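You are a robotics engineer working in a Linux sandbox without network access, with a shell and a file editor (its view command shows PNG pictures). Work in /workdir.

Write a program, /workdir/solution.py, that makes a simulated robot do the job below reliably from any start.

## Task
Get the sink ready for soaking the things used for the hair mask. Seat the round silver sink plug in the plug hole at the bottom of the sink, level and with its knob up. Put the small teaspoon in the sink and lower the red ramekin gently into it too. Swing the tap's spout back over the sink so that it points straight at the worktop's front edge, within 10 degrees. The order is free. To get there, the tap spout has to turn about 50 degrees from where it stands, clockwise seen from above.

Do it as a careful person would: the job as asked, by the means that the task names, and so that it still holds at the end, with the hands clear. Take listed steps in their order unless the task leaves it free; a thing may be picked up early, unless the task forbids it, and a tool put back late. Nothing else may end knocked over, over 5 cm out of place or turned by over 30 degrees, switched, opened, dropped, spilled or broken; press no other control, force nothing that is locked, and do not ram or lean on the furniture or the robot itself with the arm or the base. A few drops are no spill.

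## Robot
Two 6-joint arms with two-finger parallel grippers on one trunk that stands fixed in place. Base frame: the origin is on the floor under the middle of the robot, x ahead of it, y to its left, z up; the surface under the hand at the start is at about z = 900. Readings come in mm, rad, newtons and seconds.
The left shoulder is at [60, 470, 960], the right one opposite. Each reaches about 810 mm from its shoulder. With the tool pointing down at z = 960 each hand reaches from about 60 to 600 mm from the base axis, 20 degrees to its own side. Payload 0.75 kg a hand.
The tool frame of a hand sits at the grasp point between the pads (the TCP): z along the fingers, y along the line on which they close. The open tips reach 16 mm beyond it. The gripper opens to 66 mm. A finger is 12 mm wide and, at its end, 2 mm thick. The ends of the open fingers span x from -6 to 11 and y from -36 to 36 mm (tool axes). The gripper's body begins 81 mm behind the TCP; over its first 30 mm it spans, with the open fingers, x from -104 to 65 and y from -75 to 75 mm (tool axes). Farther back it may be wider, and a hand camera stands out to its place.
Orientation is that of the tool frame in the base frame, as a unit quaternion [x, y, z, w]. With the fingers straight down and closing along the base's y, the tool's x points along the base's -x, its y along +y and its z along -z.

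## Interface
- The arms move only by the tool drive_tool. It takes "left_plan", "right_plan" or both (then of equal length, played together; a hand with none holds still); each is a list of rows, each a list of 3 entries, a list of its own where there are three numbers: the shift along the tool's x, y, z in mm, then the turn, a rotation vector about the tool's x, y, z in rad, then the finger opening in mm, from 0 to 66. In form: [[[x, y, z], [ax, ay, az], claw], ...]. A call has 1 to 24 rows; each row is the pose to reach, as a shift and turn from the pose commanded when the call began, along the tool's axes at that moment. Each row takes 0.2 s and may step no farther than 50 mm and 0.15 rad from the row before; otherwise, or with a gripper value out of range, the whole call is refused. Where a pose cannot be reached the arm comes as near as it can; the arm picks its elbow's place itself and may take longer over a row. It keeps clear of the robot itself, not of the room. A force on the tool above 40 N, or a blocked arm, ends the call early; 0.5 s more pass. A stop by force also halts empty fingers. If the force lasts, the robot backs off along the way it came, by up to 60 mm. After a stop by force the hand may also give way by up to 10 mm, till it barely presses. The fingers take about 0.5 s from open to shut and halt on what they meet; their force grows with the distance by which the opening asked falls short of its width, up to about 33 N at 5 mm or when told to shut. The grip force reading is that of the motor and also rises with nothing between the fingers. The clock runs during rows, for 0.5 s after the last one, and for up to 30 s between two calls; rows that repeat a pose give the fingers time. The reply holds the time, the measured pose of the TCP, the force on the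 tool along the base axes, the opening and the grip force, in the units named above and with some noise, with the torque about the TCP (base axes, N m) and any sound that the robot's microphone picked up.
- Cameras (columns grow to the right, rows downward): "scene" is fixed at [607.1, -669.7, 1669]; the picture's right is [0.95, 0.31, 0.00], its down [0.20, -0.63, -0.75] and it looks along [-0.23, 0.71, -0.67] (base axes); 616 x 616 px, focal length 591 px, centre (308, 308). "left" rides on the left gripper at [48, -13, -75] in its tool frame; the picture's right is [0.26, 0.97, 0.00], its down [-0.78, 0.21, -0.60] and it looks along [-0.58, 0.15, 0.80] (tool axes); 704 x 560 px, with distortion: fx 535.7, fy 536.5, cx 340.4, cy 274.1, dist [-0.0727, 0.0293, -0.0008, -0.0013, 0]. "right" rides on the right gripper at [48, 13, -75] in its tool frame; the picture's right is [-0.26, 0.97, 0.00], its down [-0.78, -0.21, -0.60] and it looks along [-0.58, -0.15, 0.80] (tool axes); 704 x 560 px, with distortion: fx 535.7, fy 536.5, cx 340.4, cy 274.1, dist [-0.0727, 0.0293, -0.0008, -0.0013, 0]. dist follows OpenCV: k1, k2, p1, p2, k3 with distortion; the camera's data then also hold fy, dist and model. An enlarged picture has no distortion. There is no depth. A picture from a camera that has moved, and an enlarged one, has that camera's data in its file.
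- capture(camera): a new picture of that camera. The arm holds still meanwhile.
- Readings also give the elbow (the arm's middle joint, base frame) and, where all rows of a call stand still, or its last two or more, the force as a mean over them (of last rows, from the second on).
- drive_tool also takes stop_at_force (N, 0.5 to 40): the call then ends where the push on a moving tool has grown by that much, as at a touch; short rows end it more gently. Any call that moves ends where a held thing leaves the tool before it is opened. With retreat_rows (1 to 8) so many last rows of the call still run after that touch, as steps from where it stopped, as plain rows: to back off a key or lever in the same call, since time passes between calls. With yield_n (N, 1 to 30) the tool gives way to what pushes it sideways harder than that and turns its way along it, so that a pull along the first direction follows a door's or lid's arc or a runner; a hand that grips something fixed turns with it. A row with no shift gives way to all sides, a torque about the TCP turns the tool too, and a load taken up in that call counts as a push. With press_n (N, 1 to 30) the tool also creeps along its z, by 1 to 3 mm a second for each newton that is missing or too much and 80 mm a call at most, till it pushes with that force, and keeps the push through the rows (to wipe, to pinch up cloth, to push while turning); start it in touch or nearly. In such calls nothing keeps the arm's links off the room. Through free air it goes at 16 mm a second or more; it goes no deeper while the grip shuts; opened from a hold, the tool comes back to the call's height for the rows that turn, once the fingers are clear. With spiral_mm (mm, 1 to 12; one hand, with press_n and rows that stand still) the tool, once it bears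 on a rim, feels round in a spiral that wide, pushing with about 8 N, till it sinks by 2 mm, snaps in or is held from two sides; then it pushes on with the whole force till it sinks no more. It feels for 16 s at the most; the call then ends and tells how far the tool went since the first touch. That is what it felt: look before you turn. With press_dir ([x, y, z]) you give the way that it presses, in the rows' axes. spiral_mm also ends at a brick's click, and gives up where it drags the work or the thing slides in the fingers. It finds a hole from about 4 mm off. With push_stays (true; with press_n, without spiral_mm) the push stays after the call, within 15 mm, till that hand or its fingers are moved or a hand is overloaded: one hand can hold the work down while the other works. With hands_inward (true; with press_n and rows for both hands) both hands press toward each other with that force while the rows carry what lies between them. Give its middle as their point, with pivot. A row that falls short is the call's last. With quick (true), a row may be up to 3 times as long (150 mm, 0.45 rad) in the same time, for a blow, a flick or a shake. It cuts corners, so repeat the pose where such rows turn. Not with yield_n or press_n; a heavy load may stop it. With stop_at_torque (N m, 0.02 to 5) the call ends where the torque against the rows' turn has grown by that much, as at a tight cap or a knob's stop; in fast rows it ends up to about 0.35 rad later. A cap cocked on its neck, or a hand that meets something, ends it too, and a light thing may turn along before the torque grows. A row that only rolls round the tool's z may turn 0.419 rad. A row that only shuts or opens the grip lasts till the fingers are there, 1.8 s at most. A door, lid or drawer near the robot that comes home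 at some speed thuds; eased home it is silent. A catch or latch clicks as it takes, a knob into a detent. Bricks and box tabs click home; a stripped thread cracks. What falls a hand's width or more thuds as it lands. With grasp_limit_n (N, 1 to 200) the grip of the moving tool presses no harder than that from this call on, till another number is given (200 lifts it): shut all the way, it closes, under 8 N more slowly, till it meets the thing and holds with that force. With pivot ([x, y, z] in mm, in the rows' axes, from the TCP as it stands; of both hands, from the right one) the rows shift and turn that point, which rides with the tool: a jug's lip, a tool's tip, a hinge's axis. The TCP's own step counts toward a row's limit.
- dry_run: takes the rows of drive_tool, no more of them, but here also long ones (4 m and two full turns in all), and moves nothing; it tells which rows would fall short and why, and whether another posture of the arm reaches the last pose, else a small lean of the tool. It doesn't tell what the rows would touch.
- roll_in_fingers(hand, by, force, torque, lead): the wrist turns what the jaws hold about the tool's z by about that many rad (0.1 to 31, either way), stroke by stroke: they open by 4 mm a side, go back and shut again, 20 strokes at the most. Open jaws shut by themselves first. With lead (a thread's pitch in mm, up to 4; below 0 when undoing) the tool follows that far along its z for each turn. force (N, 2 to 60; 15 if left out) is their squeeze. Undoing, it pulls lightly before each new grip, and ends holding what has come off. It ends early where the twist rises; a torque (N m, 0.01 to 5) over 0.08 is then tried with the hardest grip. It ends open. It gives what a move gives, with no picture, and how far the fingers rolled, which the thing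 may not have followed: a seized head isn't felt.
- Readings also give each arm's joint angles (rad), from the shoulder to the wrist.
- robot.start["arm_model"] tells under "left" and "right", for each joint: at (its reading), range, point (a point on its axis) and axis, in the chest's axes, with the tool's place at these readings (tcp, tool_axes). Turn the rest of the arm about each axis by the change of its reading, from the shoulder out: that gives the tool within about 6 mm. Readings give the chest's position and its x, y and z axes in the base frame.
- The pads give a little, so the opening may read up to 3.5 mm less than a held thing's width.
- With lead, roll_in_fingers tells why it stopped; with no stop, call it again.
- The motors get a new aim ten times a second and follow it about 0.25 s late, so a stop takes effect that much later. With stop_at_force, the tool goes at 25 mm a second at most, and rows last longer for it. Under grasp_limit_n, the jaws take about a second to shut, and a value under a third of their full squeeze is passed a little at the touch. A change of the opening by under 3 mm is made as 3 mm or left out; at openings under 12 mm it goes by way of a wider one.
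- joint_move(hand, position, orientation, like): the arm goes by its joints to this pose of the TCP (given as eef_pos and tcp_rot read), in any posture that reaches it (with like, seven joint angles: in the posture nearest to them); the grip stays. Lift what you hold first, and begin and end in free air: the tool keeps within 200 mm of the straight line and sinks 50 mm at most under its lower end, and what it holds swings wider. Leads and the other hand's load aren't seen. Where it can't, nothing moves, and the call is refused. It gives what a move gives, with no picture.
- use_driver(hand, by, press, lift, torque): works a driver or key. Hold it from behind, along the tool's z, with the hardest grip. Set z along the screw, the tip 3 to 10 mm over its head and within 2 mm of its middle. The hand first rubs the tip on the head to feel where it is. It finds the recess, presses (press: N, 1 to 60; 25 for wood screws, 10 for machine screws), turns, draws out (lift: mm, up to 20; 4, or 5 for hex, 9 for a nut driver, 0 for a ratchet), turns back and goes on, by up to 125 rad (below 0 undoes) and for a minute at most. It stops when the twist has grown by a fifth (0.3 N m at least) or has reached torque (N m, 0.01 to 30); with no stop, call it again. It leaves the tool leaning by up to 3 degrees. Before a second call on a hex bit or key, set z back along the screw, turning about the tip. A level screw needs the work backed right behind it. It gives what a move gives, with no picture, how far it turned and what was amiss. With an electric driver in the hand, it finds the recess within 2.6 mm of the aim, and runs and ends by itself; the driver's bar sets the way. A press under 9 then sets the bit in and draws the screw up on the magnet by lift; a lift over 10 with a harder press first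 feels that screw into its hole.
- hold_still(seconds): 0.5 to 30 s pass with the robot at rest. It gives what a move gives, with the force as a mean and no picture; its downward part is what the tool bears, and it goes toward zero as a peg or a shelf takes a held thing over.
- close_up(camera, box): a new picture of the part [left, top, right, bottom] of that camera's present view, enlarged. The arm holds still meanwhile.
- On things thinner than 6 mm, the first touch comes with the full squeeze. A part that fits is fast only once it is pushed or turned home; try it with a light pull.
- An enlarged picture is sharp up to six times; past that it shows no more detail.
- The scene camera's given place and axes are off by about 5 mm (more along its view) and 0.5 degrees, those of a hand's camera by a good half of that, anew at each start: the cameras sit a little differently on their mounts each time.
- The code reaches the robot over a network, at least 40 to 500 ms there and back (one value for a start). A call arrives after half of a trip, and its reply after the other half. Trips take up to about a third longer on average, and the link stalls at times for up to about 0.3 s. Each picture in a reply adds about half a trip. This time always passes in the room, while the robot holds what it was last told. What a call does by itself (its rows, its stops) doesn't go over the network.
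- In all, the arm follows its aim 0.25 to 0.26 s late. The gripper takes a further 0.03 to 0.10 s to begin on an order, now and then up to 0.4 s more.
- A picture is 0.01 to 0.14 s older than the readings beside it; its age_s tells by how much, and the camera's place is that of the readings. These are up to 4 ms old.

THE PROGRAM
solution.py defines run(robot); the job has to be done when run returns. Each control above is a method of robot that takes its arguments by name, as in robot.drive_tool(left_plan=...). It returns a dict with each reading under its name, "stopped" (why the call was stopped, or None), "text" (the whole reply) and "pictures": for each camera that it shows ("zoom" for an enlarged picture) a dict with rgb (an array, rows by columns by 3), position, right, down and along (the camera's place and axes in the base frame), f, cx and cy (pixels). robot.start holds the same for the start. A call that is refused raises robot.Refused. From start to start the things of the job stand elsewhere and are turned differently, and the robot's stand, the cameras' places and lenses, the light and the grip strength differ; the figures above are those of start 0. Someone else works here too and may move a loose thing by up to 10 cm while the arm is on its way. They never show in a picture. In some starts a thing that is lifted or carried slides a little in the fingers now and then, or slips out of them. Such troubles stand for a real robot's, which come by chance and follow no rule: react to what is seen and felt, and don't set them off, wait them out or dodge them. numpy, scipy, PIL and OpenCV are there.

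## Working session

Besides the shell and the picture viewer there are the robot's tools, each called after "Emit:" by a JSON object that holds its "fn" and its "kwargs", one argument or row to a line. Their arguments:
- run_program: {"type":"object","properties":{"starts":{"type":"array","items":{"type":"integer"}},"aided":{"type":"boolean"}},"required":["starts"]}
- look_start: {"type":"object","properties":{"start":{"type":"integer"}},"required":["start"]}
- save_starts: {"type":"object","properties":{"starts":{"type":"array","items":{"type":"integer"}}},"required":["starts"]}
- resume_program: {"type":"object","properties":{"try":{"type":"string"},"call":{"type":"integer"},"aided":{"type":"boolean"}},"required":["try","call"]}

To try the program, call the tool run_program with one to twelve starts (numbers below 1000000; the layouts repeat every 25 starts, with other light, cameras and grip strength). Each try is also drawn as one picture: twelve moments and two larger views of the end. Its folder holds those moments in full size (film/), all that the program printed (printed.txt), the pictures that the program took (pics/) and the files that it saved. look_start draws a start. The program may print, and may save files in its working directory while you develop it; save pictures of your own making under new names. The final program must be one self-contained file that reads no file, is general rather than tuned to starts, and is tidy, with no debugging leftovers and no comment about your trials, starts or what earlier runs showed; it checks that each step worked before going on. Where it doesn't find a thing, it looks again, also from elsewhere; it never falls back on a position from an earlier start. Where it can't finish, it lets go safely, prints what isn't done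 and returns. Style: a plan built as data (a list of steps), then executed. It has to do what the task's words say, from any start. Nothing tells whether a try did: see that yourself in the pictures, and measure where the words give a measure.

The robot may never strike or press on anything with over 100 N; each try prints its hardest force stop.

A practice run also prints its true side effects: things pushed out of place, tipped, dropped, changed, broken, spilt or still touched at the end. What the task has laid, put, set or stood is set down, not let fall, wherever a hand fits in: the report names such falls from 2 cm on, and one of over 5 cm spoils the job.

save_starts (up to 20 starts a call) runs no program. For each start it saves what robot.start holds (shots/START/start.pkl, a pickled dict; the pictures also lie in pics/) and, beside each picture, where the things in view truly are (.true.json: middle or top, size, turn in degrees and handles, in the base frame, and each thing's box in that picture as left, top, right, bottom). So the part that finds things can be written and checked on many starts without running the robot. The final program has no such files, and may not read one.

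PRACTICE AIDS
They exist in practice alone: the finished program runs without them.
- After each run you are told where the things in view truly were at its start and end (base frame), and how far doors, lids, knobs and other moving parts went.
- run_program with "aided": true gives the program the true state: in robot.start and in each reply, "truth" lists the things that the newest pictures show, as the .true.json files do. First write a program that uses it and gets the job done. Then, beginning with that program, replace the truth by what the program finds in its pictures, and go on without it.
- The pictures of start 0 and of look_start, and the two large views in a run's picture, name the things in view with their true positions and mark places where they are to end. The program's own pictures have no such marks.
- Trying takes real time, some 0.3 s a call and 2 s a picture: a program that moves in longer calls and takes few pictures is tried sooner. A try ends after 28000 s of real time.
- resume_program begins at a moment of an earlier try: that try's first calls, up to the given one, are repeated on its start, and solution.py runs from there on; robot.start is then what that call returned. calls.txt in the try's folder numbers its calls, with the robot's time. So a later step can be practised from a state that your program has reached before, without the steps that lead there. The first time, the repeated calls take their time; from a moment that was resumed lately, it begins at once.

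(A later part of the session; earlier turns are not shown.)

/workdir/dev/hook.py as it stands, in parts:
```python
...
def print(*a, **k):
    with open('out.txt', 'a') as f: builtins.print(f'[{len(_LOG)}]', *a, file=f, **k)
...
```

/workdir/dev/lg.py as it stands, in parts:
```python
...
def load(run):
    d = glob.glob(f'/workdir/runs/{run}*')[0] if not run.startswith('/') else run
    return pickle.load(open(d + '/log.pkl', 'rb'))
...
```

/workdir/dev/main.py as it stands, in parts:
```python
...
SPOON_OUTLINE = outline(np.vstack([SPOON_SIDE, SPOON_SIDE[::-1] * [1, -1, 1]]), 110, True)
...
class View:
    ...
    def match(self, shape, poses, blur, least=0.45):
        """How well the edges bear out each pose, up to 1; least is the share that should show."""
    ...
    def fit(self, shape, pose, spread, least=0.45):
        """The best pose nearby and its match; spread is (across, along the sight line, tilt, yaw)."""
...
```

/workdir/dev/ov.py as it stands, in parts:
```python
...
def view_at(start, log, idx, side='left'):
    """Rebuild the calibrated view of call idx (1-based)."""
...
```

```bash
cd /workdir; sed -n 600,900p dev/main.py; cat dev/hook.py; cat dev/mk.sh; cat dev/sm.sh
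```

```text
        """Close in on the plug hole, with the hand held as it will be for the plug."""
        hand = self.left
        for distance, half in ((300, 60), (165, 30), (125, 15)):
            view = self.look_at(hand, self.sink.hole, distance, PLUG.tilts)
            guess = view.search(DRAIN_OUTLINE, self.sink.hole, (half, half), (0,), SCALES, 1)[0]
            pose, value = view.fit(DRAIN_OUTLINE, guess, (1.5, 4, 0.03, 0))
            print(f"hole {pose.round(2)} {value:.2f}")
            if value < 0.6:
                return False
            self.sink.hole = pose[:3]
        return True

    def worktop_patches(self):
        """The middles of the patches of worktop in front of the sink and beside it."""
        return [at_height(self.sink.point(x, y), WORKTOP_Z) for x, y in
                ((-280, 200), (-280, 30), (-280, -140), (-270, -310), (-270, -480), (-140, -340), (-140, -480))]

    def survey(self, things):
        """Note where the scene camera shows these things on the worktop."""
        scene, best = self.scene(), {}
        for patch in self.worktop_patches():
            view = self.scene_close_up(scene, patch, 330)
            for thing in things if view else ():
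                pose, value = view.find(thing, patch, (85, 95))
                if value > best.get(thing, 0.5):
                    best[thing], self.seen[thing] = value, at_level(pose, view, WORKTOP_Z)
        print("survey", [(t.name, self.seen[t].round(1), round(v, 2)) for t, v in best.items()])
        return set(best)

    def hand_for(self, thing, pose):
        return self.left if self.sink.holds(pose) or self.grasp(self.left, thing, pose) else self.right

    def confirm(self, thing, half=70):
        """Look from close by where the thing was last seen; tell whether it is there."""
        point, hand = self.sink.support(self.seen[thing]), self.hand_for(thing, self.seen[thing])
        self.make_room(hand)
        view = self.look_at(hand, point + thing.height / 2 * UP, 230)
        pose, value = view.find(thing, point, (half, half))
        print(f"confirm {thing.name} {pose.round(2)} {value:.2f}")
        if value > 0.6:
            self.seen[thing] = pose
        return value > 0.6

    def locate(self, thing):
        """Find a thing: where it was, in the scene picture, or by searching with the hands."""
        if thing in self.seen and self.confirm(thing):
            return
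        last = self.seen.get(thing)
        self.make_room(None)
        if self.survey([thing]) and self.confirm(thing):
            return
        patches = self.worktop_patches() + [self.sink.point(x, y) for x in (-110, 50) for y in (-130, 0, 130)]
        if last is not None:
            patches.sort(key=lambda patch: apart(patch, last))
        for patch in patches:
            hand = self.left if apart(patch, self.left.shoulder) < 660 else self.right
            self.make_room(hand)
            try:
                view = self.look_at(hand, patch, 320)
            except Setback:
                continue
            pose, value = view.find(thing, patch, (110, 110))
            print(f"scan {patch.round()} {pose.round(2)} {value:.2f}")
            if value > 0.5:
                self.seen[thing] = pose
                if self.confirm(thing):
                    return
        self.seen.pop(thing, None)
        raise Setback(f"the {thing.name} was not found")

    # -- handling

    def park(self, hand):
        if hand.gap != OPEN:
            hand.set_gap(OPEN)
        if np.linalg.norm(hand.at - hand.home[0]) > 30:
            hand.travel(*hand.home)

    def make_room(self, worker):
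        for hand in (self.left, self.right):
            if hand is not worker:
                self.park(hand)

    @staticmethod
    def grip_place(hand, thing, pose, yaw, tilt):
        """The TCP's pose for holding a thing with the tool at this heading and tilt."""
        axes = pointing(yaw, tilt)
        foot = about_z(yaw if thing.is_round else pose[5]) @ np.multiply(thing.grip_point, [1, hand.sign, 1])
        return pose[:3] - foot - axes @ [4, 0, 16.5], axes

    def grasp(self, hand, thing, pose):
        """The most upright (heading, tilt) in which this hand can take the thing, or None."""
        straight = hand.heading(pose[:3])
        if not thing.is_round:
            turns = sorted((wrap(pose[5] - straight), wrap(pose[5] + np.pi - straight)), key=abs)
            turns = [turn for turn in turns if abs(turn) < rad(140)]
        elif self.sink.holds(pose):
            turns = rad([0, 30, -30, 60, -60, 90, -90, 120, -120])
        else:
            turns = hand.sign * rad([0, 20, 40, 60])
        for tilt, turn in itertools.product(rad(thing.tilts), turns):
            place, axes = self.grip_place(hand, thing, pose, straight + turn, tilt)
            if hand.reaches(place, axes) and hand.reaches(place - thing.hover * axes[:, 2], axes) \
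                    and (not self.sink.holds(pose) or self.sink.clearance(place, axes) > 8):
                return straight + turn, tilt
        return None

    def remeasure(self, hand, thing, half):
        """Measure the thing again from just before the fingers."""
        pose, view = self.seen[thing], hand.look()
        if thing is RAMEKIN:
            found, value = view.find_part(thing, self.sink.support(pose), (half, half))
        elif thing is SPOON:
            found, value = view.find(thing, self.sink.support(pose), (half, half), pose[5] + rad(np.arange(-12, 13, 3)))
        else:
            found, value = view.find(thing, pose[:3], (half, half))
        print(f"near {thing.name} {found.round(2)} {value:.2f}")
        if value < 0.55:
            raise Setback(f"the {thing.name} is not where it was")
        self.seen[thing] = found
        return found

    def pick(self, hand, thing):
        """Take the thing from where it was seen; returns its foot and its x axis in the tool frame."""
        pose = self.seen[thing]
        choice = self.grasp(hand, thing, pose)
        if choice is None:
            raise Setback(f"the {thing.name} is out of reach")
        yaw, tilt = choice
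        print("grasp", hand.side, np.degrees([yaw - hand.heading(pose[:3]), tilt]).round())
        place, axes = self.grip_place(hand, thing, pose, yaw, tilt)
        hand.travel(place - thing.hover * axes[:, 2], axes)
        for half in (30, 15, 15):
            before, pose = pose, self.remeasure(hand, thing, half)
            if not thing.is_round:
                yaw += wrap(pose[5] - before[5])
            place, axes = self.grip_place(hand, thing, pose, yaw, tilt)
            hover = place - thing.hover * axes[:, 2]
            if np.linalg.norm(np.cross(hover - hand.at, axes[:, 2])) < thing.leeway and abs(wrap(pose[5] - before[5])) < 0.05:
                break
            hand.move(hand.aim[0] + hover - hand.at, axes, step=15)
            hand.settle(hover, height=5)
        if thing.grip_gap != hand.gap:
            hand.set_gap(thing.grip_gap)
        if thing is SPOON:
            hand.steer_down(place + 12 * UP)
            hand.feel_down(place[2])
        else:
            hand.nudge(place - 8 * axes[:, 2] - hand.at)
            if thing is PLUG:
                place, axes = self.grip_place(hand, thing, self.remeasure(hand, thing, 10), yaw, tilt)
            hand.settle(place, across=0.6 * thing.leeway, height=0.8 * thing.leeway)
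        hand.grip(thing.grip_width)
        hand.holding = True
        pose = self.seen[thing]
        print("gripped", hand.opening, (hand.at - place).round(1))
        return Hold(thing, yaw, tilt, pose[5] - yaw)

    def carry_height(self, thing, start, end):
        """How high the thing's foot is carried to pass over what lies along the way."""
        way = np.linspace(start, end, 20)
        span = max(abs(x) + radius for x, radius in thing.footprint)
        near = [other.height for other, pose in self.seen.items() if other is not thing
                and not self.sink.holds(pose) and min(apart(p, pose) for p in way) < span + 70]
        return WORKTOP_Z + max([16] + near) + 16

    def carry(self, hand, hold, target, yaw):
        """Lift the held thing, take it across and lower it till it hangs just over the target."""
        thing, pose = hold.thing, self.seen[hold.thing]
        goal = level_pose(target, yaw + hold.twist)
        place, axes = self.grip_place(hand, thing, goal, yaw, hold.tilt)
        over_foot = place[2] - target[2]
        if self.sink.holds(pose):
            hand.rise(place[2] + 30)
            hand.move(at_height(place, hand.aim[0][2]), axes, step=20)
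        else:
            hand.rise(self.carry_height(thing, pose[:3], target) + over_foot)
            self.check_hold(hand, thing)
            hand.move(hand.within_reach(at_height(place, hand.aim[0][2]), axes), axes, step=26)
            self.seen[thing] = goal
            hand.move(place + 36 * UP, step=22)
        self.check_hold(hand, thing)
        self.seen[thing] = goal
        return place

    @staticmethod
    def check_hold(hand, thing):
        """The teaspoon may turn on edge, and then is too thin for the opening to tell."""
        if thing is not SPOON and hand.opening < thing.grip_width[0] / 2:
            hand.holding = False
            raise Slipped("it slipped out of the fingers")

    @staticmethod
    def set_down(hand, thing, place):
        """Lower the held thing till it stands, let go and draw the fingers out."""
        hand.steer_down(place + 12 * UP)
        print("steered", (hand.at - place).round(1))
        hand.feel_down(place[2], thing.press)
        print("set down", (hand.at - place).round(1), hand.opening)
        hand.set_gap(thing.grip_gap)
        hand.nudge(25 * UP, step=8)
        hand.nudge(-thing.hover * hand.axes[:, 2])
        hand.set_gap(OPEN)

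    def free_spot(self, hold):
        """A place on the sink's floor, and a heading, with room for the thing and the gripper."""
        thing, hand = hold.thing, self.left
        taken = [(self.sink.hole, 46)] + [
            (pose[:3] + x * about_z(pose[5])[:, 0], radius) for other, pose in self.seen.items()
            if other is not thing and self.sink.holds(pose) for x, radius in other.footprint]
        options = []
        for x, y, yaw in itertools.product(range(-135, 61, 15), range(-160, 161, 15), rad([-40, -25, -10, 5, 20])):
            goal = level_pose(self.sink.point(x, y), yaw + hold.twist)
            place, axes = self.grip_place(hand, thing, goal, yaw, hold.tilt)
            if hand.reaches(place + 70 * UP, axes):
                room = self.sink.clearance(place, axes)
                for along, radius in thing.footprint:
                    middle = goal[:3] + along * about_z(goal[5])[:, 0]
                    room = min([room, self.sink.inside(middle, FLOOR) - radius]
                               + [apart(middle, other) - radius - size for other, size in taken])
                options.append((apart((x, y), thing.spot) + 20 * abs(yaw) - 10 * min(room, 35), room, goal[:3], yaw))
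        _, room, target, yaw = min(options, key=lambda option: option[0])
        print("spot", self.sink.local(target).round(), np.degrees(yaw), round(room))
        if room < 5:
            raise Setback(f"there is no room for the {thing.name} in the sink")
        return target, yaw

    def hand_across(self, thing):
        """The right hand sets the thing down beside the sink, where the left can take it."""
        hold = self.pick(self.right, thing)
        target = at_height(self.sink.point(FRONT_EDGE + 65, FLANGE[2] - 58), WORKTOP_Z)
        yaw = self.right.heading(target) - rad(30)
        while not self.right.reaches(*self.grip_place(
                self.right, thing, level_pose(target + 55 * UP, yaw + hold.twist), yaw, hold.tilt)):
            target = target - 10 * about_z(self.sink.yaw)[:, 1]
        self.set_down(self.right, thing, self.carry(self.right, hold, target, yaw))

    def fetch(self, thing):
        """Find the thing and get it into the left hand's reach."""
        self.locate(thing)
        if self.hand_for(thing, self.seen[thing]) is self.right:
            self.make_room(self.right)
            self.hand_across(thing)
            self.locate(thing)
        self.make_room(self.left)

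    # -- the steps

    def plug_offset(self):
        """Where the plug, level and knob up, lies from the hole's middle; None if it is not there."""
        hole = self.sink.hole
        view = self.look_at(self.left, hole, 160)
        guesses = view.search(PLUG.contour, hole, (25, 25), (0,), (0.97, 1, 1.03), 3)
        guesses += [level_pose(hole + [x, y, 0]) for x in (-3, 3, 9) for y in (-4, 4)]
        pose, value = max((view.fit(PLUG.outline, guess, (2.5, 3, 0.03, 0)) for guess in guesses),
                          key=lambda found: found[1])
        shifts = np.array([(x, y, 0) for x in np.arange(-25, 25.1, 0.5) for y in np.arange(-25, 25.1, 0.5)])
        in_plane = Rotation.from_rotvec(pose[3:] * [1, 1, 0]).apply(shifts)
        rim = view.match(DRAIN_RIM, pose - np.c_[in_plane, 0 * shifts], 1.2)
        print(f"seat plug {pose.round(2)} {value:.2f} rim {shifts[rim.argmax()]} {rim.max():.2f}")
        if value < 0.55 or rim.max() < 0.5:
            return None
        self.seen[PLUG] = pose
        return shifts[rim.argmax()]

    def seat_plug(self):
        hand, hole = self.left, self.sink.hole
        self.fetch(PLUG)
        yaw = hand.heading(hole)
        target = hole - PLUG_CREEP * about_z(yaw)[:, 0]
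        for _ in range(3):
            self.set_down(hand, PLUG, self.carry(hand, self.pick(hand, PLUG), target, yaw))
            offset = self.plug_offset()
            if offset is None:
                raise Setback("the plug is not in its hole")
            if np.linalg.norm(offset) <= PLUG_SEATED:
                return
            target = target - offset / 2
        raise Setback(f"the plug lies {np.linalg.norm(offset):.0f} mm off its hole")

    def check_plug(self):
        offset = self.plug_offset()
        if offset is None or np.linalg.norm(offset) > PLUG_SEATED + 1:
            self.seat_plug()

    def put_in_sink(self, thing):
        self.fetch(thing)
        if not self.sink.holds(self.seen[thing]):
            hold = self.pick(self.left, thing)
            self.set_down(self.left, thing, self.carry(self.left, hold, *self.free_spot(hold)))
            if not self.confirm(thing, 40):
                raise Setback(f"the {thing.name} does not show in the sink")

    def view_spout(self, aslant):
        """The spout's angle and match in a picture taken this far off its supposed direction."""
        hand, sink = self.left, self.sink
        axes = pointing(sink.yaw + min(sink.spout_angle, rad(35)) - aslant, rad(55))
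        hand.travel(hand.viewpoint(sink.spout(sink.spout_angle, [150, 0, 0]), 310, axes), axes)
        view, pivot = hand.look(), sink.point(*TAP_PIVOT)
        across = np.linalg.svd((pivot - view.eye)[None])[2][1:]
        poses = np.array([level_pose(pivot + shift @ across, sink.yaw + np.pi + sink.spout_angle + turn)


import builtins, pickle, time, traceback
np.set_printoptions(suppress=True, linewidth=200)
_LOG = []
def print(*a, **k):
    with open('out.txt', 'a') as f: builtins.print(f'[{len(_LOG)}]', *a, file=f, **k)
class _Proxy:
    def __init__(s, r): s._r = r; s.start = r.start; s.Refused = r.Refused
    def __getattr__(s, n):
        def f(**k):
            r = getattr(s._r, n)(**k)
            _LOG.append((n, k, dict(r)))
            return r
        return f
_run = run
def run(robot):
    t = time.process_time()
    try: _run(_Proxy(robot))
    except Exception: print(traceback.format_exc()); raise
    finally:
        print('cpu', round(time.process_time() - t))
        pickle.dump((robot.start, _LOG), open('log.pkl', 'wb'))
#!/bin/sh
cd /workdir && cat dev/main.py dev/hook.py > solution.py && python3 -c "import ast;ast.parse(open('solution.py').read())" && echo ok
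#!/bin/sh
for d in /workdir/runs/$1_*; do echo "== $d"; grep -h "Setback\|Not done\|While\|Error\|seat plug\|spout [0-9-]\|set down\|gripped\|steered\|cpu\|scan" $d/out.txt | sed 's/Setback while trying to/SB/; s/seat plug \[.*\] \(0\.[0-9]* rim\)/seat \1/; s/\(spout [0-9.-]*\) \[.*\]/\1/' | cut -c1-130 | tr '\n' ';'; echo; done
```

```bash
cd /workdir; sed -n 898,1040p dev/main.py; ls runs | tail -20
```

```text
        view, pivot = hand.look(), sink.point(*TAP_PIVOT)
        across = np.linalg.svd((pivot - view.eye)[None])[2][1:]
        poses = np.array([level_pose(pivot + shift @ across, sink.yaw + np.pi + sink.spout_angle + turn)
                          for shift in itertools.product(range(-54, 55, 6), repeat=2)
                          for turn in rad(np.arange(-14, 15, 2))])
        ranked = poses[np.argsort(-view.match(SPOUT_OUTLINE, poses, 5, least=0.8))]
        pose, value = best_of(view.fit(SPOUT_OUTLINE, guess, (4, 5, 0.03, 0.04), least=0.8)
                              for guess in ranked[:12:3])
        camera_error = bearing(pose[:3] - view.eye) - bearing(pivot - view.eye)
        angle = wrap(pose[5] - np.pi - sink.yaw - camera_error)
        print(f"spout {np.degrees(angle):.1f} {(pose - level_pose(pivot)).round(2)} {value:.2f}")
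        return angle, value

    def measure_spout(self):
        """Look till a picture bears out the supposed angle; aslant, since end-on the two legs merge."""
        for aslant in rad([35, 42, 50, 35, 42, 50]):
            supposed = self.sink.spout_angle
            angle, value = self.view_spout(aslant)
            self.sink.spout_angle = np.clip(angle, rad(-15), rad(65))
            if value > 0.55 and abs(angle - supposed) < rad(10):
                return angle
        raise Setback("the spout was not found")

    def turn_spout(self):
        """Grip the spout above its nozzle and lead it along its arc till it is straight."""
        hand, sink, grip = self.left, self.sink, [SPOUT_RADIUS, 0, 0]
        aim = sink.spout_angle
        point = sink.spout(aim, grip)
        before = point - 90 * about_z(hand.heading(point))[:, 0]
        hand.travel(before, hand.facing(before))
        hand.move(point, hand.facing(point), step=14)
        hand.settle(point, across=4, height=10)
        hand.grip(SPOUT_WIDTH)
        slack = hand.at - point
        print("spout grip", hand.opening, slack.round(1))
        for _ in range(20):
            if abs(sink.spout_angle) < rad(1):
                break
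            aim -= np.clip(sink.spout_angle, -rad(6), rad(6))
            point = sink.spout(aim, grip) + slack
            hand.move(point, hand.facing(point), step=8)
            if hand.opening < SPOUT_WIDTH[0] / 2:
                raise Setback("the spout slipped out of the fingers")
            sink.spout_angle = bearing(TAP_PIVOT - sink.local(hand.at - slack))
            print("swing", np.degrees([aim, sink.spout_angle]).round(1), hand.opening, (hand.at - point).round(1), hand.force)
            outward = about_z(sink.yaw + np.pi + aim)[:, 0]
            slack += 0.8 * ((hand.at - point) @ outward) * outward      # give way to the spout's own arc
        hand.move(hand.at, hand.axes)
        hand.set_gap(OPEN)
        after = hand.at - 70 * about_z(hand.heading(hand.at))[:, 0]
        hand.move(after, hand.facing(after), step=20)

    def swing_spout(self):
        self.make_room(self.left)
        if abs(self.measure_spout()) > SPOUT_STRAIGHT:
            self.turn_spout()
            if abs(self.measure_spout()) > SPOUT_STRAIGHT:
                raise Setback("the spout is not straight yet")

    def let_go(self):
        """After a setback: set down what is held, open the fingers and draw them clear."""
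        for hand in (self.left, self.right):
            try:
                if hand.holding:
                    over_sink = self.sink.inside(hand.at, BOWL) > 0
                    support = self.sink.hole[2] if over_sink else WORKTOP_Z
                    hand.nudge(min(0, support + 70 - hand.at[2]) * UP)
                    hand.feel_down(support + 17)
            except Setback as setback:
                print(f"While setting down: {setback}")
            if hand.gap != OPEN:
                hand.set_gap(max(hand.gap, hand.opening + 20) if hand.gap > 40 else min(OPEN, hand.opening + 20))
            if np.linalg.norm(hand.at - hand.home[0]) > 30:
                hand.move(hand.within_reach(hand.aim[0] - 50 * hand.axes[:, 2], hand.aim[1]), step=15)
                hand.set_gap(OPEN)


@dataclass
class Hold:
    thing: Thing
    yaw: float
    tilt: float
    twist: float


def at_level(pose, view, z):
    """The pose slid along the line of sight to a known height."""
    return level_pose(view.eye + (pose[:3] - view.eye) * (z - view.eye[2]) / (pose[2] - view.eye[2]), pose[5])


@dataclass(frozen=True)
class Step:
    goal: str
    action: callable
    arguments: tuple = ()
    tries: int = 6
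    needed: bool = False    # nothing after it can be done without it


PLAN = [
    Step("find the sink and its plug hole", Job.find_sink, tries=2, needed=True),
    Step("clear the scene camera's view", Job.make_room, (None,)),
    Step("look over the worktop", Job.survey, ([PLUG, SPOON, RAMEKIN],)),
    Step("seat the plug in the plug hole", Job.seat_plug),
    Step("put the teaspoon in the sink", Job.put_in_sink, (SPOON,)),
    Step("lower the red ramekin into the sink", Job.put_in_sink, (RAMEKIN,)),
    Step("see that the plug is still seated", Job.check_plug, tries=2),
    Step("swing the spout straight", Job.swing_spout, tries=4),
    Step("take the hands clear", Job.make_room, (None,)),
]


def attempt(job, step):
    for _ in range(step.tries):
        try:
            step.action(job, *step.arguments)
            return True
        except (Setback, job.robot.Refused) as setback:
            print(f"Setback while trying to {step.goal}: {setback}")
        try:
            job.let_go()
        except (Setback, job.robot.Refused) as setback:
            print(f"Setback while letting go: {setback}")
    return False


def run(robot):
    job, undone = Job(robot), []
    for number, step in enumerate(PLAN):
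        if attempt(job, step):
            print(f"Done: {step.goal}")
        elif step.needed:
            undone += PLAN[number:]
            break
        else:
            undone.append(step)
    for step in undone:
        print(f"Not done: {step.goal}")
016_start5
016_start9
017_start10
017_start11
017_start12
017_start14
017_start15
017_start16
017_start8
017_start9
018_start13
018_start17
018_start19
018_start20
018_start21
018_start22
018_start23
018_start24
018_start36
018_start39
```

```bash
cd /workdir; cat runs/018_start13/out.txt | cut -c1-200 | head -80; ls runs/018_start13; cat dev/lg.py
```

```text
[1] sink [572.24 228.16 730.45   0.    -0.     0.  ] 0.56
[4] hole [579.54 228.21 737.11  -0.03  -0.     0.  ] 0.94
[8] hole [578.18 226.83 732.82  -0.03  -0.01  -0.  ] 0.93
[10] hole [577.42 227.26 731.77  -0.03  -0.02  -0.  ] 0.90
[10] Done: find the sink and its plug hole
[12] Done: clear the scene camera's view
[20] survey [('teaspoon', array([279.5, 407.9, 900. ,   0. ,   0. ,   1.9]), 0.85), ('plug', array([266.4, 197.4, 900. ,   0. ,   0. ,  -0. ]), 0.82), ('red ramekin', array([273. ,  74.5, 900. ,   0. 
[20] Done: look over the worktop
[22] confirm plug [267.72 186.98 901.77  -0.02   0.    -0.  ] 0.85
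[22] grasp left [ 0. 20.]
[25] near plug [265.45 189.08 902.4   -0.04   0.01  -0.  ] 0.78
[28] near plug [265.53 189.14 901.76  -0.04   0.01   0.  ] 0.77
[30] near plug [265.96 189.94 902.04  -0.03   0.01  -0.  ] 0.75
[32] gripped 19.6 [0.5 0.6 0.1]
[42] steered [-0.2 -0.3 12.8]
[54] set down [ 0.9 -0.5 -0.6] 19.5
[60] seat plug [576.97 225.99 730.44  -0.02  -0.01  -0.  ] 0.90 rim [0.5 0.5 0. ] 0.87
[60] Done: seat the plug in the plug hole
[63] confirm teaspoon [283.86 400.04 901.54   0.01  -0.01   1.97] 0.84
[63] grasp left [-50.   0.]
[66] near teaspoon [280.78 399.25 899.47   0.01  -0.01   1.99] 0.91
[68] near teaspoon [280.51 400.19 899.45  -0.01  -0.02   1.99] 0.92
[82] gripped 5.3 [ 0.7 -0.2  0.6]
[82] spot [-75.  95.   0.] 5.0 43
[85] Setback while trying to put the teaspoon in the sink: it slipped out of the fingers
[90] confirm teaspoon [325.86 333.59 899.88   0.01   0.     4.73] 0.62
[90] grasp left [-62.   0.]
[93] near teaspoon [322.26 306.   899.97  -0.     0.     4.79] 0.35
[93] Setback while trying to put the teaspoon in the sink: the teaspoon is not where it was
[97] confirm teaspoon [324.78 275.46 900.23  -0.    -0.01   4.74] 0.58
[106] survey [('teaspoon', array([ 223.1, -354.5,  900. ,    0. ,    0. ,    4.7]), 0.64)]
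[108] confirm teaspoon [ 225.26 -292.87  902.09    0.04    0.01    1.61] 0.68
[108] grasp right [45.  0.]
[111] near teaspoon [ 232.49 -261.01  900.06    0.05    0.      1.58] 0.43
[111] Setback while trying to put the teaspoon in the sink: the teaspoon is not where it was
[115] confirm teaspoon [ 212.1  -362.55  900.86    0.01   -0.02    1.55] 0.58
[124] survey [('teaspoon', array([ 223.1, -354.8,  900. ,    0. ,    0. ,    4.7]), 0.62)]
[126] confirm teaspoon [ 232.37 -284.44  899.62   -0.01   -0.      1.58] 0.65
[126] grasp right [43.  0.]
[129] near teaspoon [ 213.45 -313.17  897.74   -0.01    0.03    1.42] 0.37
[129] Setback while trying to put the teaspoon in the sink: the teaspoon is not where it was
[133] confirm teaspoon [ 186.32 -255.36  897.59    0.01   -0.      1.59] 0.77
[133] grasp right [31.  0.]
[136] near teaspoon [ 202.64 -224.86  899.54   -0.05   -0.03    1.52] 0.45
[136] Setback while trying to put the teaspoon in the sink: the teaspoon is not where it was
[140] confirm teaspoon [ 184.97 -327.21  900.76    0.04    0.01    4.74] 0.55
[149] survey [('teaspoon', array([204.9, 172.8, 900. ,   0. ,   0. ,   4.7]), 0.59)]
[151] confirm teaspoon [166.41 227.19 899.85   0.    -0.02   1.65] 0.83
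[151] grasp left [-19.   0.]
[153] near teaspoon [166.6  226.08 898.41  -0.01  -0.02   1.66] 0.66
[177] Setback while trying to put the teaspoon in the sink: no support was felt
[183] confirm red ramekin [269.17  66.97 908.6   -0.01   0.02  -0.  ] 0.98
[183] grasp left [0. 0.]
[185] near red ramekin [272.18  63.46 901.18  -0.05   0.01  -0.  ] 0.99
[187] near red ramekin [271.38  61.47 899.32  -0.07   0.04   0.  ] 0.76
[191] gripped 4.3 [ 2.  -0.5 -0.4]
[191] spot [ -90. -115.    0.] 5.0 46
[201] steered [-0.3 -0.3 12.7]
[210] set down [ 2.9 -2.   0.5] 4.1
[216] confirm red ramekin [490.74 110.77 737.82  -0.02  -0.    -0.  ] 0.99
[216] Done: lower the red ramekin into the sink
[220] seat plug [577.18 225.37 729.68  -0.02  -0.01   0.  ] 0.93 rim [0.5 0.5 0. ] 0.88
[220] Done: see that the plug is still seated
[223] spout 50.8 [ -5.23   0.79 -13.88  -0.02  -0.04   4.03] 0.90
[226] spout grip 19.5 [-1.9  1.2  0.2]
[227] swing [44.8 45.4] 19.5 [ 1.1 -1.4 -0.8] [ 8.2 -4.7  4.3]
[228] swing [38.8 39.6] 19.5 [ 1.7 -2.  -2.2] [-1.1  1.5  0.3]
[229] swing [32.8 34.1] 19.5 [ 3.  -2.9 -2.5] [ 21.7 -12.   10. ]
[230] swing [26.8 27.5] 19.5 [ 2.3 -1.5 -2.7] [ 23.  -12.2  13.3]
[231] swing [20.8 21.7] 19.3 [ 2.4 -2.3 -3. ] [ 22.9 -11.4  12.1]
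[232] swing [14.8 15.5] 19.0 [ 2.8 -1.4 -3. ] [ 24.1 -11.5  12.6]
[233] swing [8.8 9.7] 18.8 [ 2.7 -2.4 -3.1] [ 23.6 -11.4  11.7]
[234] swing [2.8 3.6] 18.3 [ 2.5 -2.4 -3.2] [ 24.2 -11.5  12. ]
[235] swing [-0.8  1.2] 18.3 [ 1.4 -6.5 -3.2] [ 18.1 -10.2   8.4]
[236] swing [-2.   0.9] 18.2 [ 0.4 -9.4 -3.3] [ 16.7 -10.4   7.9]
[241] spout -1.5 [-2.78 13.02 -1.39 -0.05 -0.    3.14] 0.85
[241] Done: swing the spout straight
[242] Done: take the hands clear
[242] Not done: put the teaspoon in the sink
[242] cpu 28
calls.txt
film
film.png
log.pkl
out.txt
pics
printed.txt
solution.py
"""usage: lg.py RUN from to  -> table of calls;  lg.py RUN pics COLS W idx..."""
import sys, pickle, glob, numpy as np, cv2
from scipy.spatial.transform import Rotation as R
np.set_printoptions(suppress=True, linewidth=220)
def load(run):
    d = glob.glob(f'/workdir/runs/{run}*')[0] if not run.startswith('/') else run
    return pickle.load(open(d + '/log.pkl', 'rb'))
def mont(ims, cols, w, out='/tmp/a.png'):
    ims = [cv2.resize(i, (w, int(w * 560 / 704)), interpolation=cv2.INTER_AREA) for i in ims]
    while len(ims) % cols: ims.append(ims[0] * 0)
    m = np.vstack([np.hstack(ims[i:i + cols]) for i in range(0, len(ims), cols)])
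    cv2.imwrite(out, m[..., ::-1])
if __name__ == '__main__':
    start, log = load(sys.argv[1])
    if sys.argv[2] == 'pics':
        ims = []
        for i in sys.argv[5:]:
            im = np.ascontiguousarray(list(log[int(i) - 1][2]['pictures'].values())[0]['rgb']).copy()
            cv2.putText(im, i, (5, 30), 0, 1, (255, 255, 0), 2); ims.append(im)
        mont(ims, int(sys.argv[3]), int(sys.argv[4]))
    else:
        for i in range(int(sys.argv[2]), min(int(sys.argv[3]), len(log)) + 1):
            n, k, r = log[i - 1]
            if 'left_eef_pos' not in r: print(i, n, k if n != 'dry_run' else ''); continue
            s = 'right' if 'right_plan' in k or k.get('hand') == 'right' else 'left'
            p = k.get(s + '_plan', [[[0, 0, 0], [0, 0, 0], -1]])
            A = R.from_quat(r[s + '_tcp_rot']).as_matrix()
            tilt = np.degrees(np.arccos(-A[2, 2])); yaw = np.degrees(np.arctan2(A[1, 1], A[0, 1])) - 90
            print(i, s[0], len(p), 'd', (A @ p[-1][0]).round(1), 'g', round(p[-1][2]), '| at', np.round(r[s + '_eef_pos'], 1), f'y{yaw:.0f} t{tilt:.0f}', 'F', np.round(r[s + '_wrist_force']).astype(int), 'op', r[s + '_opening'],
                  *(['J', np.round(r[s + '_joint angles'], 2), np.round(r[s+'_elbow'])] if len(sys.argv) > 4 else []), (r['stopped'] or '')[:70])
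```

```bash
cd /workdir; cat runs/018_start13/printed.txt | head -30; sed -n 70,92p runs/018_start13/calls.txt | cut -c1-200; cat dev/ov.py
```

```text
70 87.6 s drive_tool
71 88.4 s drive_tool
72 89.2 s drive_tool
73 90.1 s drive_tool
74 90.9 s drive_tool
75 91.7 s drive_tool
76 92.5 s drive_tool
77 93.3 s drive_tool
78 94.1 s drive_tool
79 94.9 s drive_tool
80 95.7 s drive_tool
81 96.5 s drive_tool
82 97.9 s drive_tool
83 99.7 s drive_tool
84 100.5 s drive_tool
85 103.7 s drive_tool
86 105.1 s drive_tool
87 106.9 s drive_tool
88 108.3 s drive_tool
89 110.9 s drive_tool
90 111.0 s capture
91 115.2 s drive_tool
92 116.3 s drive_tool
import sys; sys.path.insert(0,'/workdir/dev')
from lg import *
import main as M
from main import *
def view_at(start, log, idx, side='left'):
    """Rebuild the calibrated view of call idx (1-based)."""
    class Rb: pass
    rb = Rb(); rb.start = start
    h = Hand(rb, side); v = None
    for i, (n, k, r) in enumerate(log[:idx]):
        if side + '_eef_pos' in r: h.read(r)
        if n == 'capture' and k['camera'] == side and (h.looks < 6 or i == idx - 1):
            rb.capture = lambda camera, r=r: r
            v = h.look()
    return v, h
def draw(im, view, shape, pose, col=(0, 255, 0), s=1):
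    uv, n = view.trace(shape, np.array(pose, float)[None])
    for u in uv[0]: cv2.circle(im, (int((u[0] + .5) * s * 8), int((u[1] + .5) * s * 8)), 10, col, -1, cv2.LINE_AA, 3)
    return im
```

```bash
cd /workdir; python3 dev/lg.py 018_start13 78 90; python3 - <<'E'
import sys; sys.path.insert(0,'dev')
from lg import *
s,l=load('018_start13')
for i in (83,84,85): print(l[i-1][2]['text'][:900]); print()
print(np.round(np.array([r[0] for r in l[84][1]['left_plan']]),1))
E
grep -n "slip" runs/01[2-8]_*/out.txt | cut -c1-160
```

```text
78 l 1 d [ 0.  0. -2.] g 24 | at [284.2 394.4 918.7] y-66 t1 F [1 0 7] op 23.7 
79 l 1 d [ 0.  0. -2.] g 24 | at [284.4 394.3 917.6] y-66 t1 F [ 0 -1  8] op 23.7 
80 l 1 d [ 0.  0. -2.] g 24 | at [284.4 394.6 916.5] y-66 t1 F [ 3  0 19] op 23.9 
81 l 1 d [2.4 0.5 4.7] g 24 | at [284.1 394.5 916.6] y-66 t1 F [-10   2  -2] op 23.7 
82 l 3 d [0. 0. 0.] g 0 | at [283.6 394.5 916.5] y-66 t0 F [-3  0  3] op 5.3 
83 l 4 d [ 0.6 -0.4 35. ] g 0 | at [282.5 396.1 944.4] y-66 t1 F [  0   0 -11] op 5.3 
84 l 1 d [ 0.1 -0.1  7.1] g 0 | at [281.8 396.4 952.4] y-66 t1 F [  2  -2 -11] op 5.3 
85 l 16 d [201.6 121.   -1.1] g 0 | at [436.3 346.7 958.2] y-17 t0 F [-3  1 -1] op 0.0 stopped in row 11 (left hand): the held thing left the tool; the comma
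86 l 3 d [0. 0. 0.] g 20 | at [436.1 346.5 958.2] y-17 t0 F [1 0 0] op 20.0 
87 l 6 d [ 1.7 -0.7 50. ] g 20 | at [435.9 347.2 997.5] y-17 t2 F [ 0  0 -9] op 20.0 
88 l 3 d [0. 0. 0.] g 66 | at [436.5 347.1 999.7] y-17 t2 F [ 6 -2 -2] op 65.8 
89 l 10 d [-219.8   75.9   50.9] g 66 | at [ 219.5  420.4 1062.3] y-18 t0 F [ 8 -5  6] op 65.8 
90 capture {'camera': 'left'}
clock: 99.7
left_eef_pos: [282.5, 396.1, 944.4]
left_tcp_rot: [0.545, 0.839, -0.001, -0.008]
left_wrist_force: [-0.4, -0.4, -11.2]
left_wrist_torque: [-0.1, -0.32, 0.04]
left_opening: 5.3
left_gripper_force: 32.6
left_joint angles: [0.323, -0.318, 0.0, 2.299, -0.003, 1.178, -0.829]
left_elbow: [25.0, 481.9, 1264.0]
right_eef_pos: [300.1, -470.1, 1158.1]
right_tcp_rot: [0.002, 1.0, 0.001, -0.003]
right_wrist_force: [1.1, 0.0, -0.6]
right_wrist_torque: [0.01, 0.02, 0.02]
right_opening: 65.9
right_gripper_force: 0.0
right_joint angles: [0.0, -0.337, 0.0, 1.585, 0.002, 1.902, 0.002]
right_elbow: [16.9, -470.0, 1262.9]
left joints allow a turn about the tool's z of: [2.094, -3.84]
chest position: [0.1, 0.1, 960.1]
chest axes: [[1.0, 0.0, 0.0], [0.0, 1.0, 0.0], [0.0, 0.0, 1.0]]

clock: 100.5
left_eef_pos: [281.8, 396.4, 952.4]
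left_tcp_rot: [0.545, 0.839, -0.001, -0.008]
left_wrist_force: [1.5, -2.3, -10.8]
left_wrist_torque: [-0.11, -0.28, 0.0]
left_opening: 5.3
left_gripper_force: 32.8
left_joint angles: [0.323, -0.332, 0.0, 2.281, -0.003, 1.21, -0.829]
left_elbow: [21.0, 483.0, 1263.0]
right_eef_pos: [300.1, -470.1, 1158.1]
right_tcp_rot: [0.002, 1.0, 0.001, -0.003]
right_wrist_force: [-0.9, 0.0, 0.0]
right_wrist_torque: [0.04, -0.06, -0.02]
right_opening: 65.9
right_gripper_force: 0.0
right_joint angles: [0.0, -0.337, 0.0, 1.585, 0.002, 1.902, 0.002]
right_elbow: [16.9, -470.0, 1262.9]
left joints allow a turn about the tool's z of: [2.094, -3.84]
chest position: [0.1, 0.1, 960.1]
chest axes: [[1.0, 0.0, 0.0], [0.0, 1.0, 0.0], [0.0, 0.0, 1.0]]

clock: 103.7
left_eef_pos: [436.3, 346.7, 958.2]
left_tcp_rot: [0.15, 0.989, 0.001, -0.002]
left_wrist_force: [-3.4, 1.2, -1.1]
left_wrist_torque: [-0.02, -0.29, -0.01]
left_opening: 0.0
left_gripper_force: 25.9
left_joint angles: [0.318, 0.171, 0.0, 1.695, -0.002, 1.281, 0.016]
left_elbow: [163.8, 436.1, 1244.8]
right_eef_pos: [300.1, -470.1, 1158.1]
right_tcp_rot: [0.002, 1.0, 0.001, -0.003]
right_wrist_force: [0.4, -0.6, 0.2]
right_wrist_torque: [0.0, 0.0, 0.02]
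right_opening: 65.9
right_gripper_force: 0.0
right_joint angles: [0.0, -0.337, 0.0, 1.585, 0.002, 1.902, 0.002]
right_elbow: [16.9, -470.0, 1262.9]
left joints allow a turn about the tool's z of: [2.967, -2.967]
chest position: [0.1, 0.1, 960.1]
chest axes: [[1.0, 0.0, 0.0], [0.0, 1.0, 0.0], [0.0, 0.0, 1.0]]
stopped in row 11 (left hand): the held thing left the tool; the commanded pose is now the measured one

[[  -1.8    2.     0. ]
 [  -6.7    7.5    0. ]
 [ -14.5   16.2    0.1]
 [ -24.5   27.4    0.1]
 [ -36.3   40.7    0.1]
 [ -49.6   55.5    0.2]
 [ -63.7   71.3    0.3]
 [ -78.4   87.7    0.3]
 [ -93.   104.     0.4]
 [-107.1  119.9    0.4]
 [-120.4  134.7    0.5]
 [-132.2  147.9    0.5]
 [-142.2  159.1    0.6]
 [-150.   167.8    0.6]
 [-154.9  173.4    0.6]
 [-156.7  175.3    0.6]]
runs/018_start13/out.txt:25:[85] Setback while trying to put the teaspoon in the sink: it slipped out of the fingers
runs/018_start20/out.txt:43:[168] Setback while trying to lower the red ramekin into the sink: it slipped out of the fingers
```

```bash
cd /workdir; cat > /tmp/p1.py <<'E'
import sys; sys.path.insert(0,'/workdir/dev')
from ov import *
import re
O=SPOON_OUTLINE
parts={'bowlL':O[(O[:,0]>26)&(O[:,1]>0)],'bowlR':O[(O[:,0]>26)&(O[:,1]<0)],'hL':O[(O[:,0]<26)&(O[:,1]>0)],'hR':O[(O[:,0]<26)&(O[:,1]<0)],
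 'cross':O[np.abs(O[:,4])>0.45]}
print({k:len(v) for k,v in parts.items()})
for d in sorted(glob.glob('/workdir/runs/01[78]_*')):
    start,log=load(d)
    for line in open(d+'/out.txt'):
        m=re.match(r'\[(\d+)\] confirm teaspoon \[(.*)\] (.*)',line)
        if not m: continue
        idx=int(m[1]); pose=np.array(m[2].split(),float)
        side=log[idx-1][1]['camera']
        v,h=view_at(start,log,idx,side)
        pose,val=v.fit(O,pose,(0.5,0.5,0.01,0.01))
        print(d[-11:],idx,pose[:3].round(),f'{val:.2f}',' '.join(f'{k} {v.match(p,pose[None],2)[0]:.2f}' for k,p in parts.items()),flush=True)
E
python3 /tmp/p1.py
```

```text
{'bowlL': 19, 'bowlR': 20, 'hL': 36, 'hR': 35, 'cross': 24}
017_start10 64 [296. 346. 899.] 0.84 bowlL 0.68 bowlR 0.79 hL 0.81 hR 0.98 cross 0.70
017_start10 109 [486. 366. 730.] 0.79 bowlL 0.68 bowlR 0.61 hL 0.93 hR 0.80 cross 0.59
017_start11 291 [281. 326. 898.] 0.85 bowlL 0.00 bowlR 0.00 hL 0.85 hR 0.86 cross -0.01
017_start11 298 [283. 289. 900.] 0.83 bowlL 0.69 bowlR 0.71 hL 0.97 hR 0.91 cross 0.73
017_start11 341 [499. 381. 731.] 0.70 bowlL 0.49 bowlR 0.68 hL 0.78 hR 0.74 cross 0.70
017_start12 67 [275. 456. 899.] 0.87 bowlL 0.83 bowlR 0.88 hL 0.82 hR 0.94 cross 0.83
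017_start12 106 [491. 421. 728.] 0.76 bowlL 0.53 bowlR 0.74 hL 0.81 hR 0.84 cross 0.68
017_start14 285 [288. 392. 900.] 0.80 bowlL 0.68 bowlR 0.91 hL 0.74 hR 0.90 cross 0.77
017_start14 329 [479. 431. 727.] 0.79 bowlL 0.54 bowlR 0.49 hL 0.96 hR 0.95 cross 0.57
017_start15 279 [275. 230. 899.] 0.73 bowlL 0.64 bowlR 0.74 hL 0.59 hR 0.91 cross 0.65
017_start15 326 [482. 374. 726.] 0.74 bowlL 0.48 bowlR 0.33 hL 0.93 hR 0.93 cross 0.54
017_start16 61 [265. 277. 902.] 0.85 bowlL 0.24 bowlR 0.84 hL 0.82 hR 0.91 cross 0.71
017_start16 105 [497. 373. 733.] 0.91 bowlL 0.90 bowlR 0.92 hL 0.86 hR 0.95 cross 0.86
/017_start8 59 [354. 329. 899.] 0.85 bowlL 0.73 bowlR 0.82 hL 0.80 hR 0.94 cross 0.82
/017_start8 102 [560. 425. 732.] 0.80 bowlL 0.61 bowlR 0.50 hL 0.94 hR 0.93 cross 0.66
/017_start9 61 [260. 280. 903.] 0.88 bowlL 0.78 bowlR 0.80 hL 0.96 hR 0.91 cross 0.72
/017_start9 105 [503. 419. 734.] 0.82 bowlL 0.60 bowlR 0.74 hL 0.90 hR 0.90 cross 0.77
018_start13 63 [284. 400. 902.] 0.85 bowlL 0.61 bowlR 0.80 hL 0.96 hR 0.88 cross 0.78
018_start13 90 [326. 334. 900.] 0.62 bowlL 0.00 bowlR 0.00 hL 0.88 hR 0.34 cross -0.02
018_start13 97 [325. 275. 900.] 0.58 bowlL 0.00 bowlR 0.00 hL 0.90 hR 0.24 cross -0.04
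018_start13 108 [ 225. -293.  902.] 0.68 bowlL 0.00 bowlR -0.00 hL 0.74 hR 0.63 cross -0.01
018_start13 115 [ 212. -363.  901.] 0.58 bowlL 0.35 bowlR 0.18 hL 0.77 hR 0.79 cross 0.18
018_start13 126 [ 232. -284.  900.] 0.65 bowlL 0.00 bowlR 0.00 hL 0.49 hR 0.80 cross -0.03
018_start13 133 [ 186. -255.  897.] 0.77 bowlL 0.00 bowlR 0.00 hL 0.83 hR 0.72 cross 0.07
018_start13 140 [ 185. -327.  901.] 0.55 bowlL 0.47 bowlR 0.08 hL 0.55 hR 0.63 cross 0.05
018_start13 151 [166. 227. 900.] 0.83 bowlL 0.00 bowlR 0.00 hL 0.79 hR 0.87 cross -0.08
018_start17 64 [294. 322. 901.] 0.83 bowlL 0.73 bowlR 0.57 hL 0.90 hR 0.96 cross 0.66
018_start17 71 [290. 245. 904.] 0.83 bowlL 0.00 bowlR 0.00 hL 0.89 hR 0.76 cross 0.18
018_start17 122 [492. 330. 730.] 0.72 bowlL 0.39 bowlR 0.28 hL 0.97 hR 0.90 cross 0.53
018_start19 61 [243. 235. 899.] 0.84 bowlL 0.70 bowlR 0.61 hL 0.93 hR 0.97 cross 0.68
018_start19 116 [482. 326. 725.] 0.76 bowlL 0.40 bowlR 0.43 hL 0.99 hR 0.94 cross 0.58
018_start20 61 [263. 279. 904.] 0.89 bowlL 0.85 bowlR 0.78 hL 0.97 hR 0.89 cross 0.74
018_start20 116 [505. 370. 733.] 0.82 bowlL 0.64 bowlR 0.74 hL 0.86 hR 0.91 cross 0.75
018_start21 57 [274. 425. 897.] 0.85 bowlL 0.67 bowlR 0.63 hL 0.97 hR 0.95 cross 0.66
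018_start21 104 [485. 376. 727.] 0.75 bowlL 0.36 bowlR 0.47 hL 0.93 hR 0.93 cross 0.48
018_start22 62 [281. 402. 898.] 0.85 bowlL 0.70 bowlR 0.65 hL 0.95 hR 0.95 cross 0.70
018_start22 109 [487. 371. 728.] 0.76 bowlL 0.40 bowlR 0.46 hL 0.95 hR 0.92 cross 0.54
018_start23 58 [267. 351. 902.] 0.88 bowlL 0.83 bowlR 0.78 hL 0.97 hR 0.88 cross 0.79
018_start23 106 [498. 372. 731.] 0.84 bowlL 0.73 bowlR 0.75 hL 0.88 hR 0.92 cross 0.81
018_start24 62 [266. 333. 901.] 0.78 bowlL 0.63 bowlR 0.75 hL 0.77 hR 0.90 cross 0.62
018_start24 116 [487. 376. 726.] 0.77 bowlL 0.68 bowlR 0.59 hL 0.89 hR 0.79 cross 0.54
018_start36 59 [289. 383. 899.] 0.81 bowlL 0.56 bowlR 0.81 hL 0.92 hR 0.85 cross 0.69
018_start36 107 [496. 375. 727.] 0.72 bowlL 0.42 bowlR 0.57 hL 0.86 hR 0.81 cross 0.64
018_start39 65 [289. 390. 896.] 0.79 bowlL 0.58 bowlR 0.82 hL 0.73 hR 0.96 cross 0.67
018_start39 118 [475. 429. 725.] 0.78 bowlL 0.45 bowlR 0.49 hL 0.97 hR 0.95 cross 0.53
```

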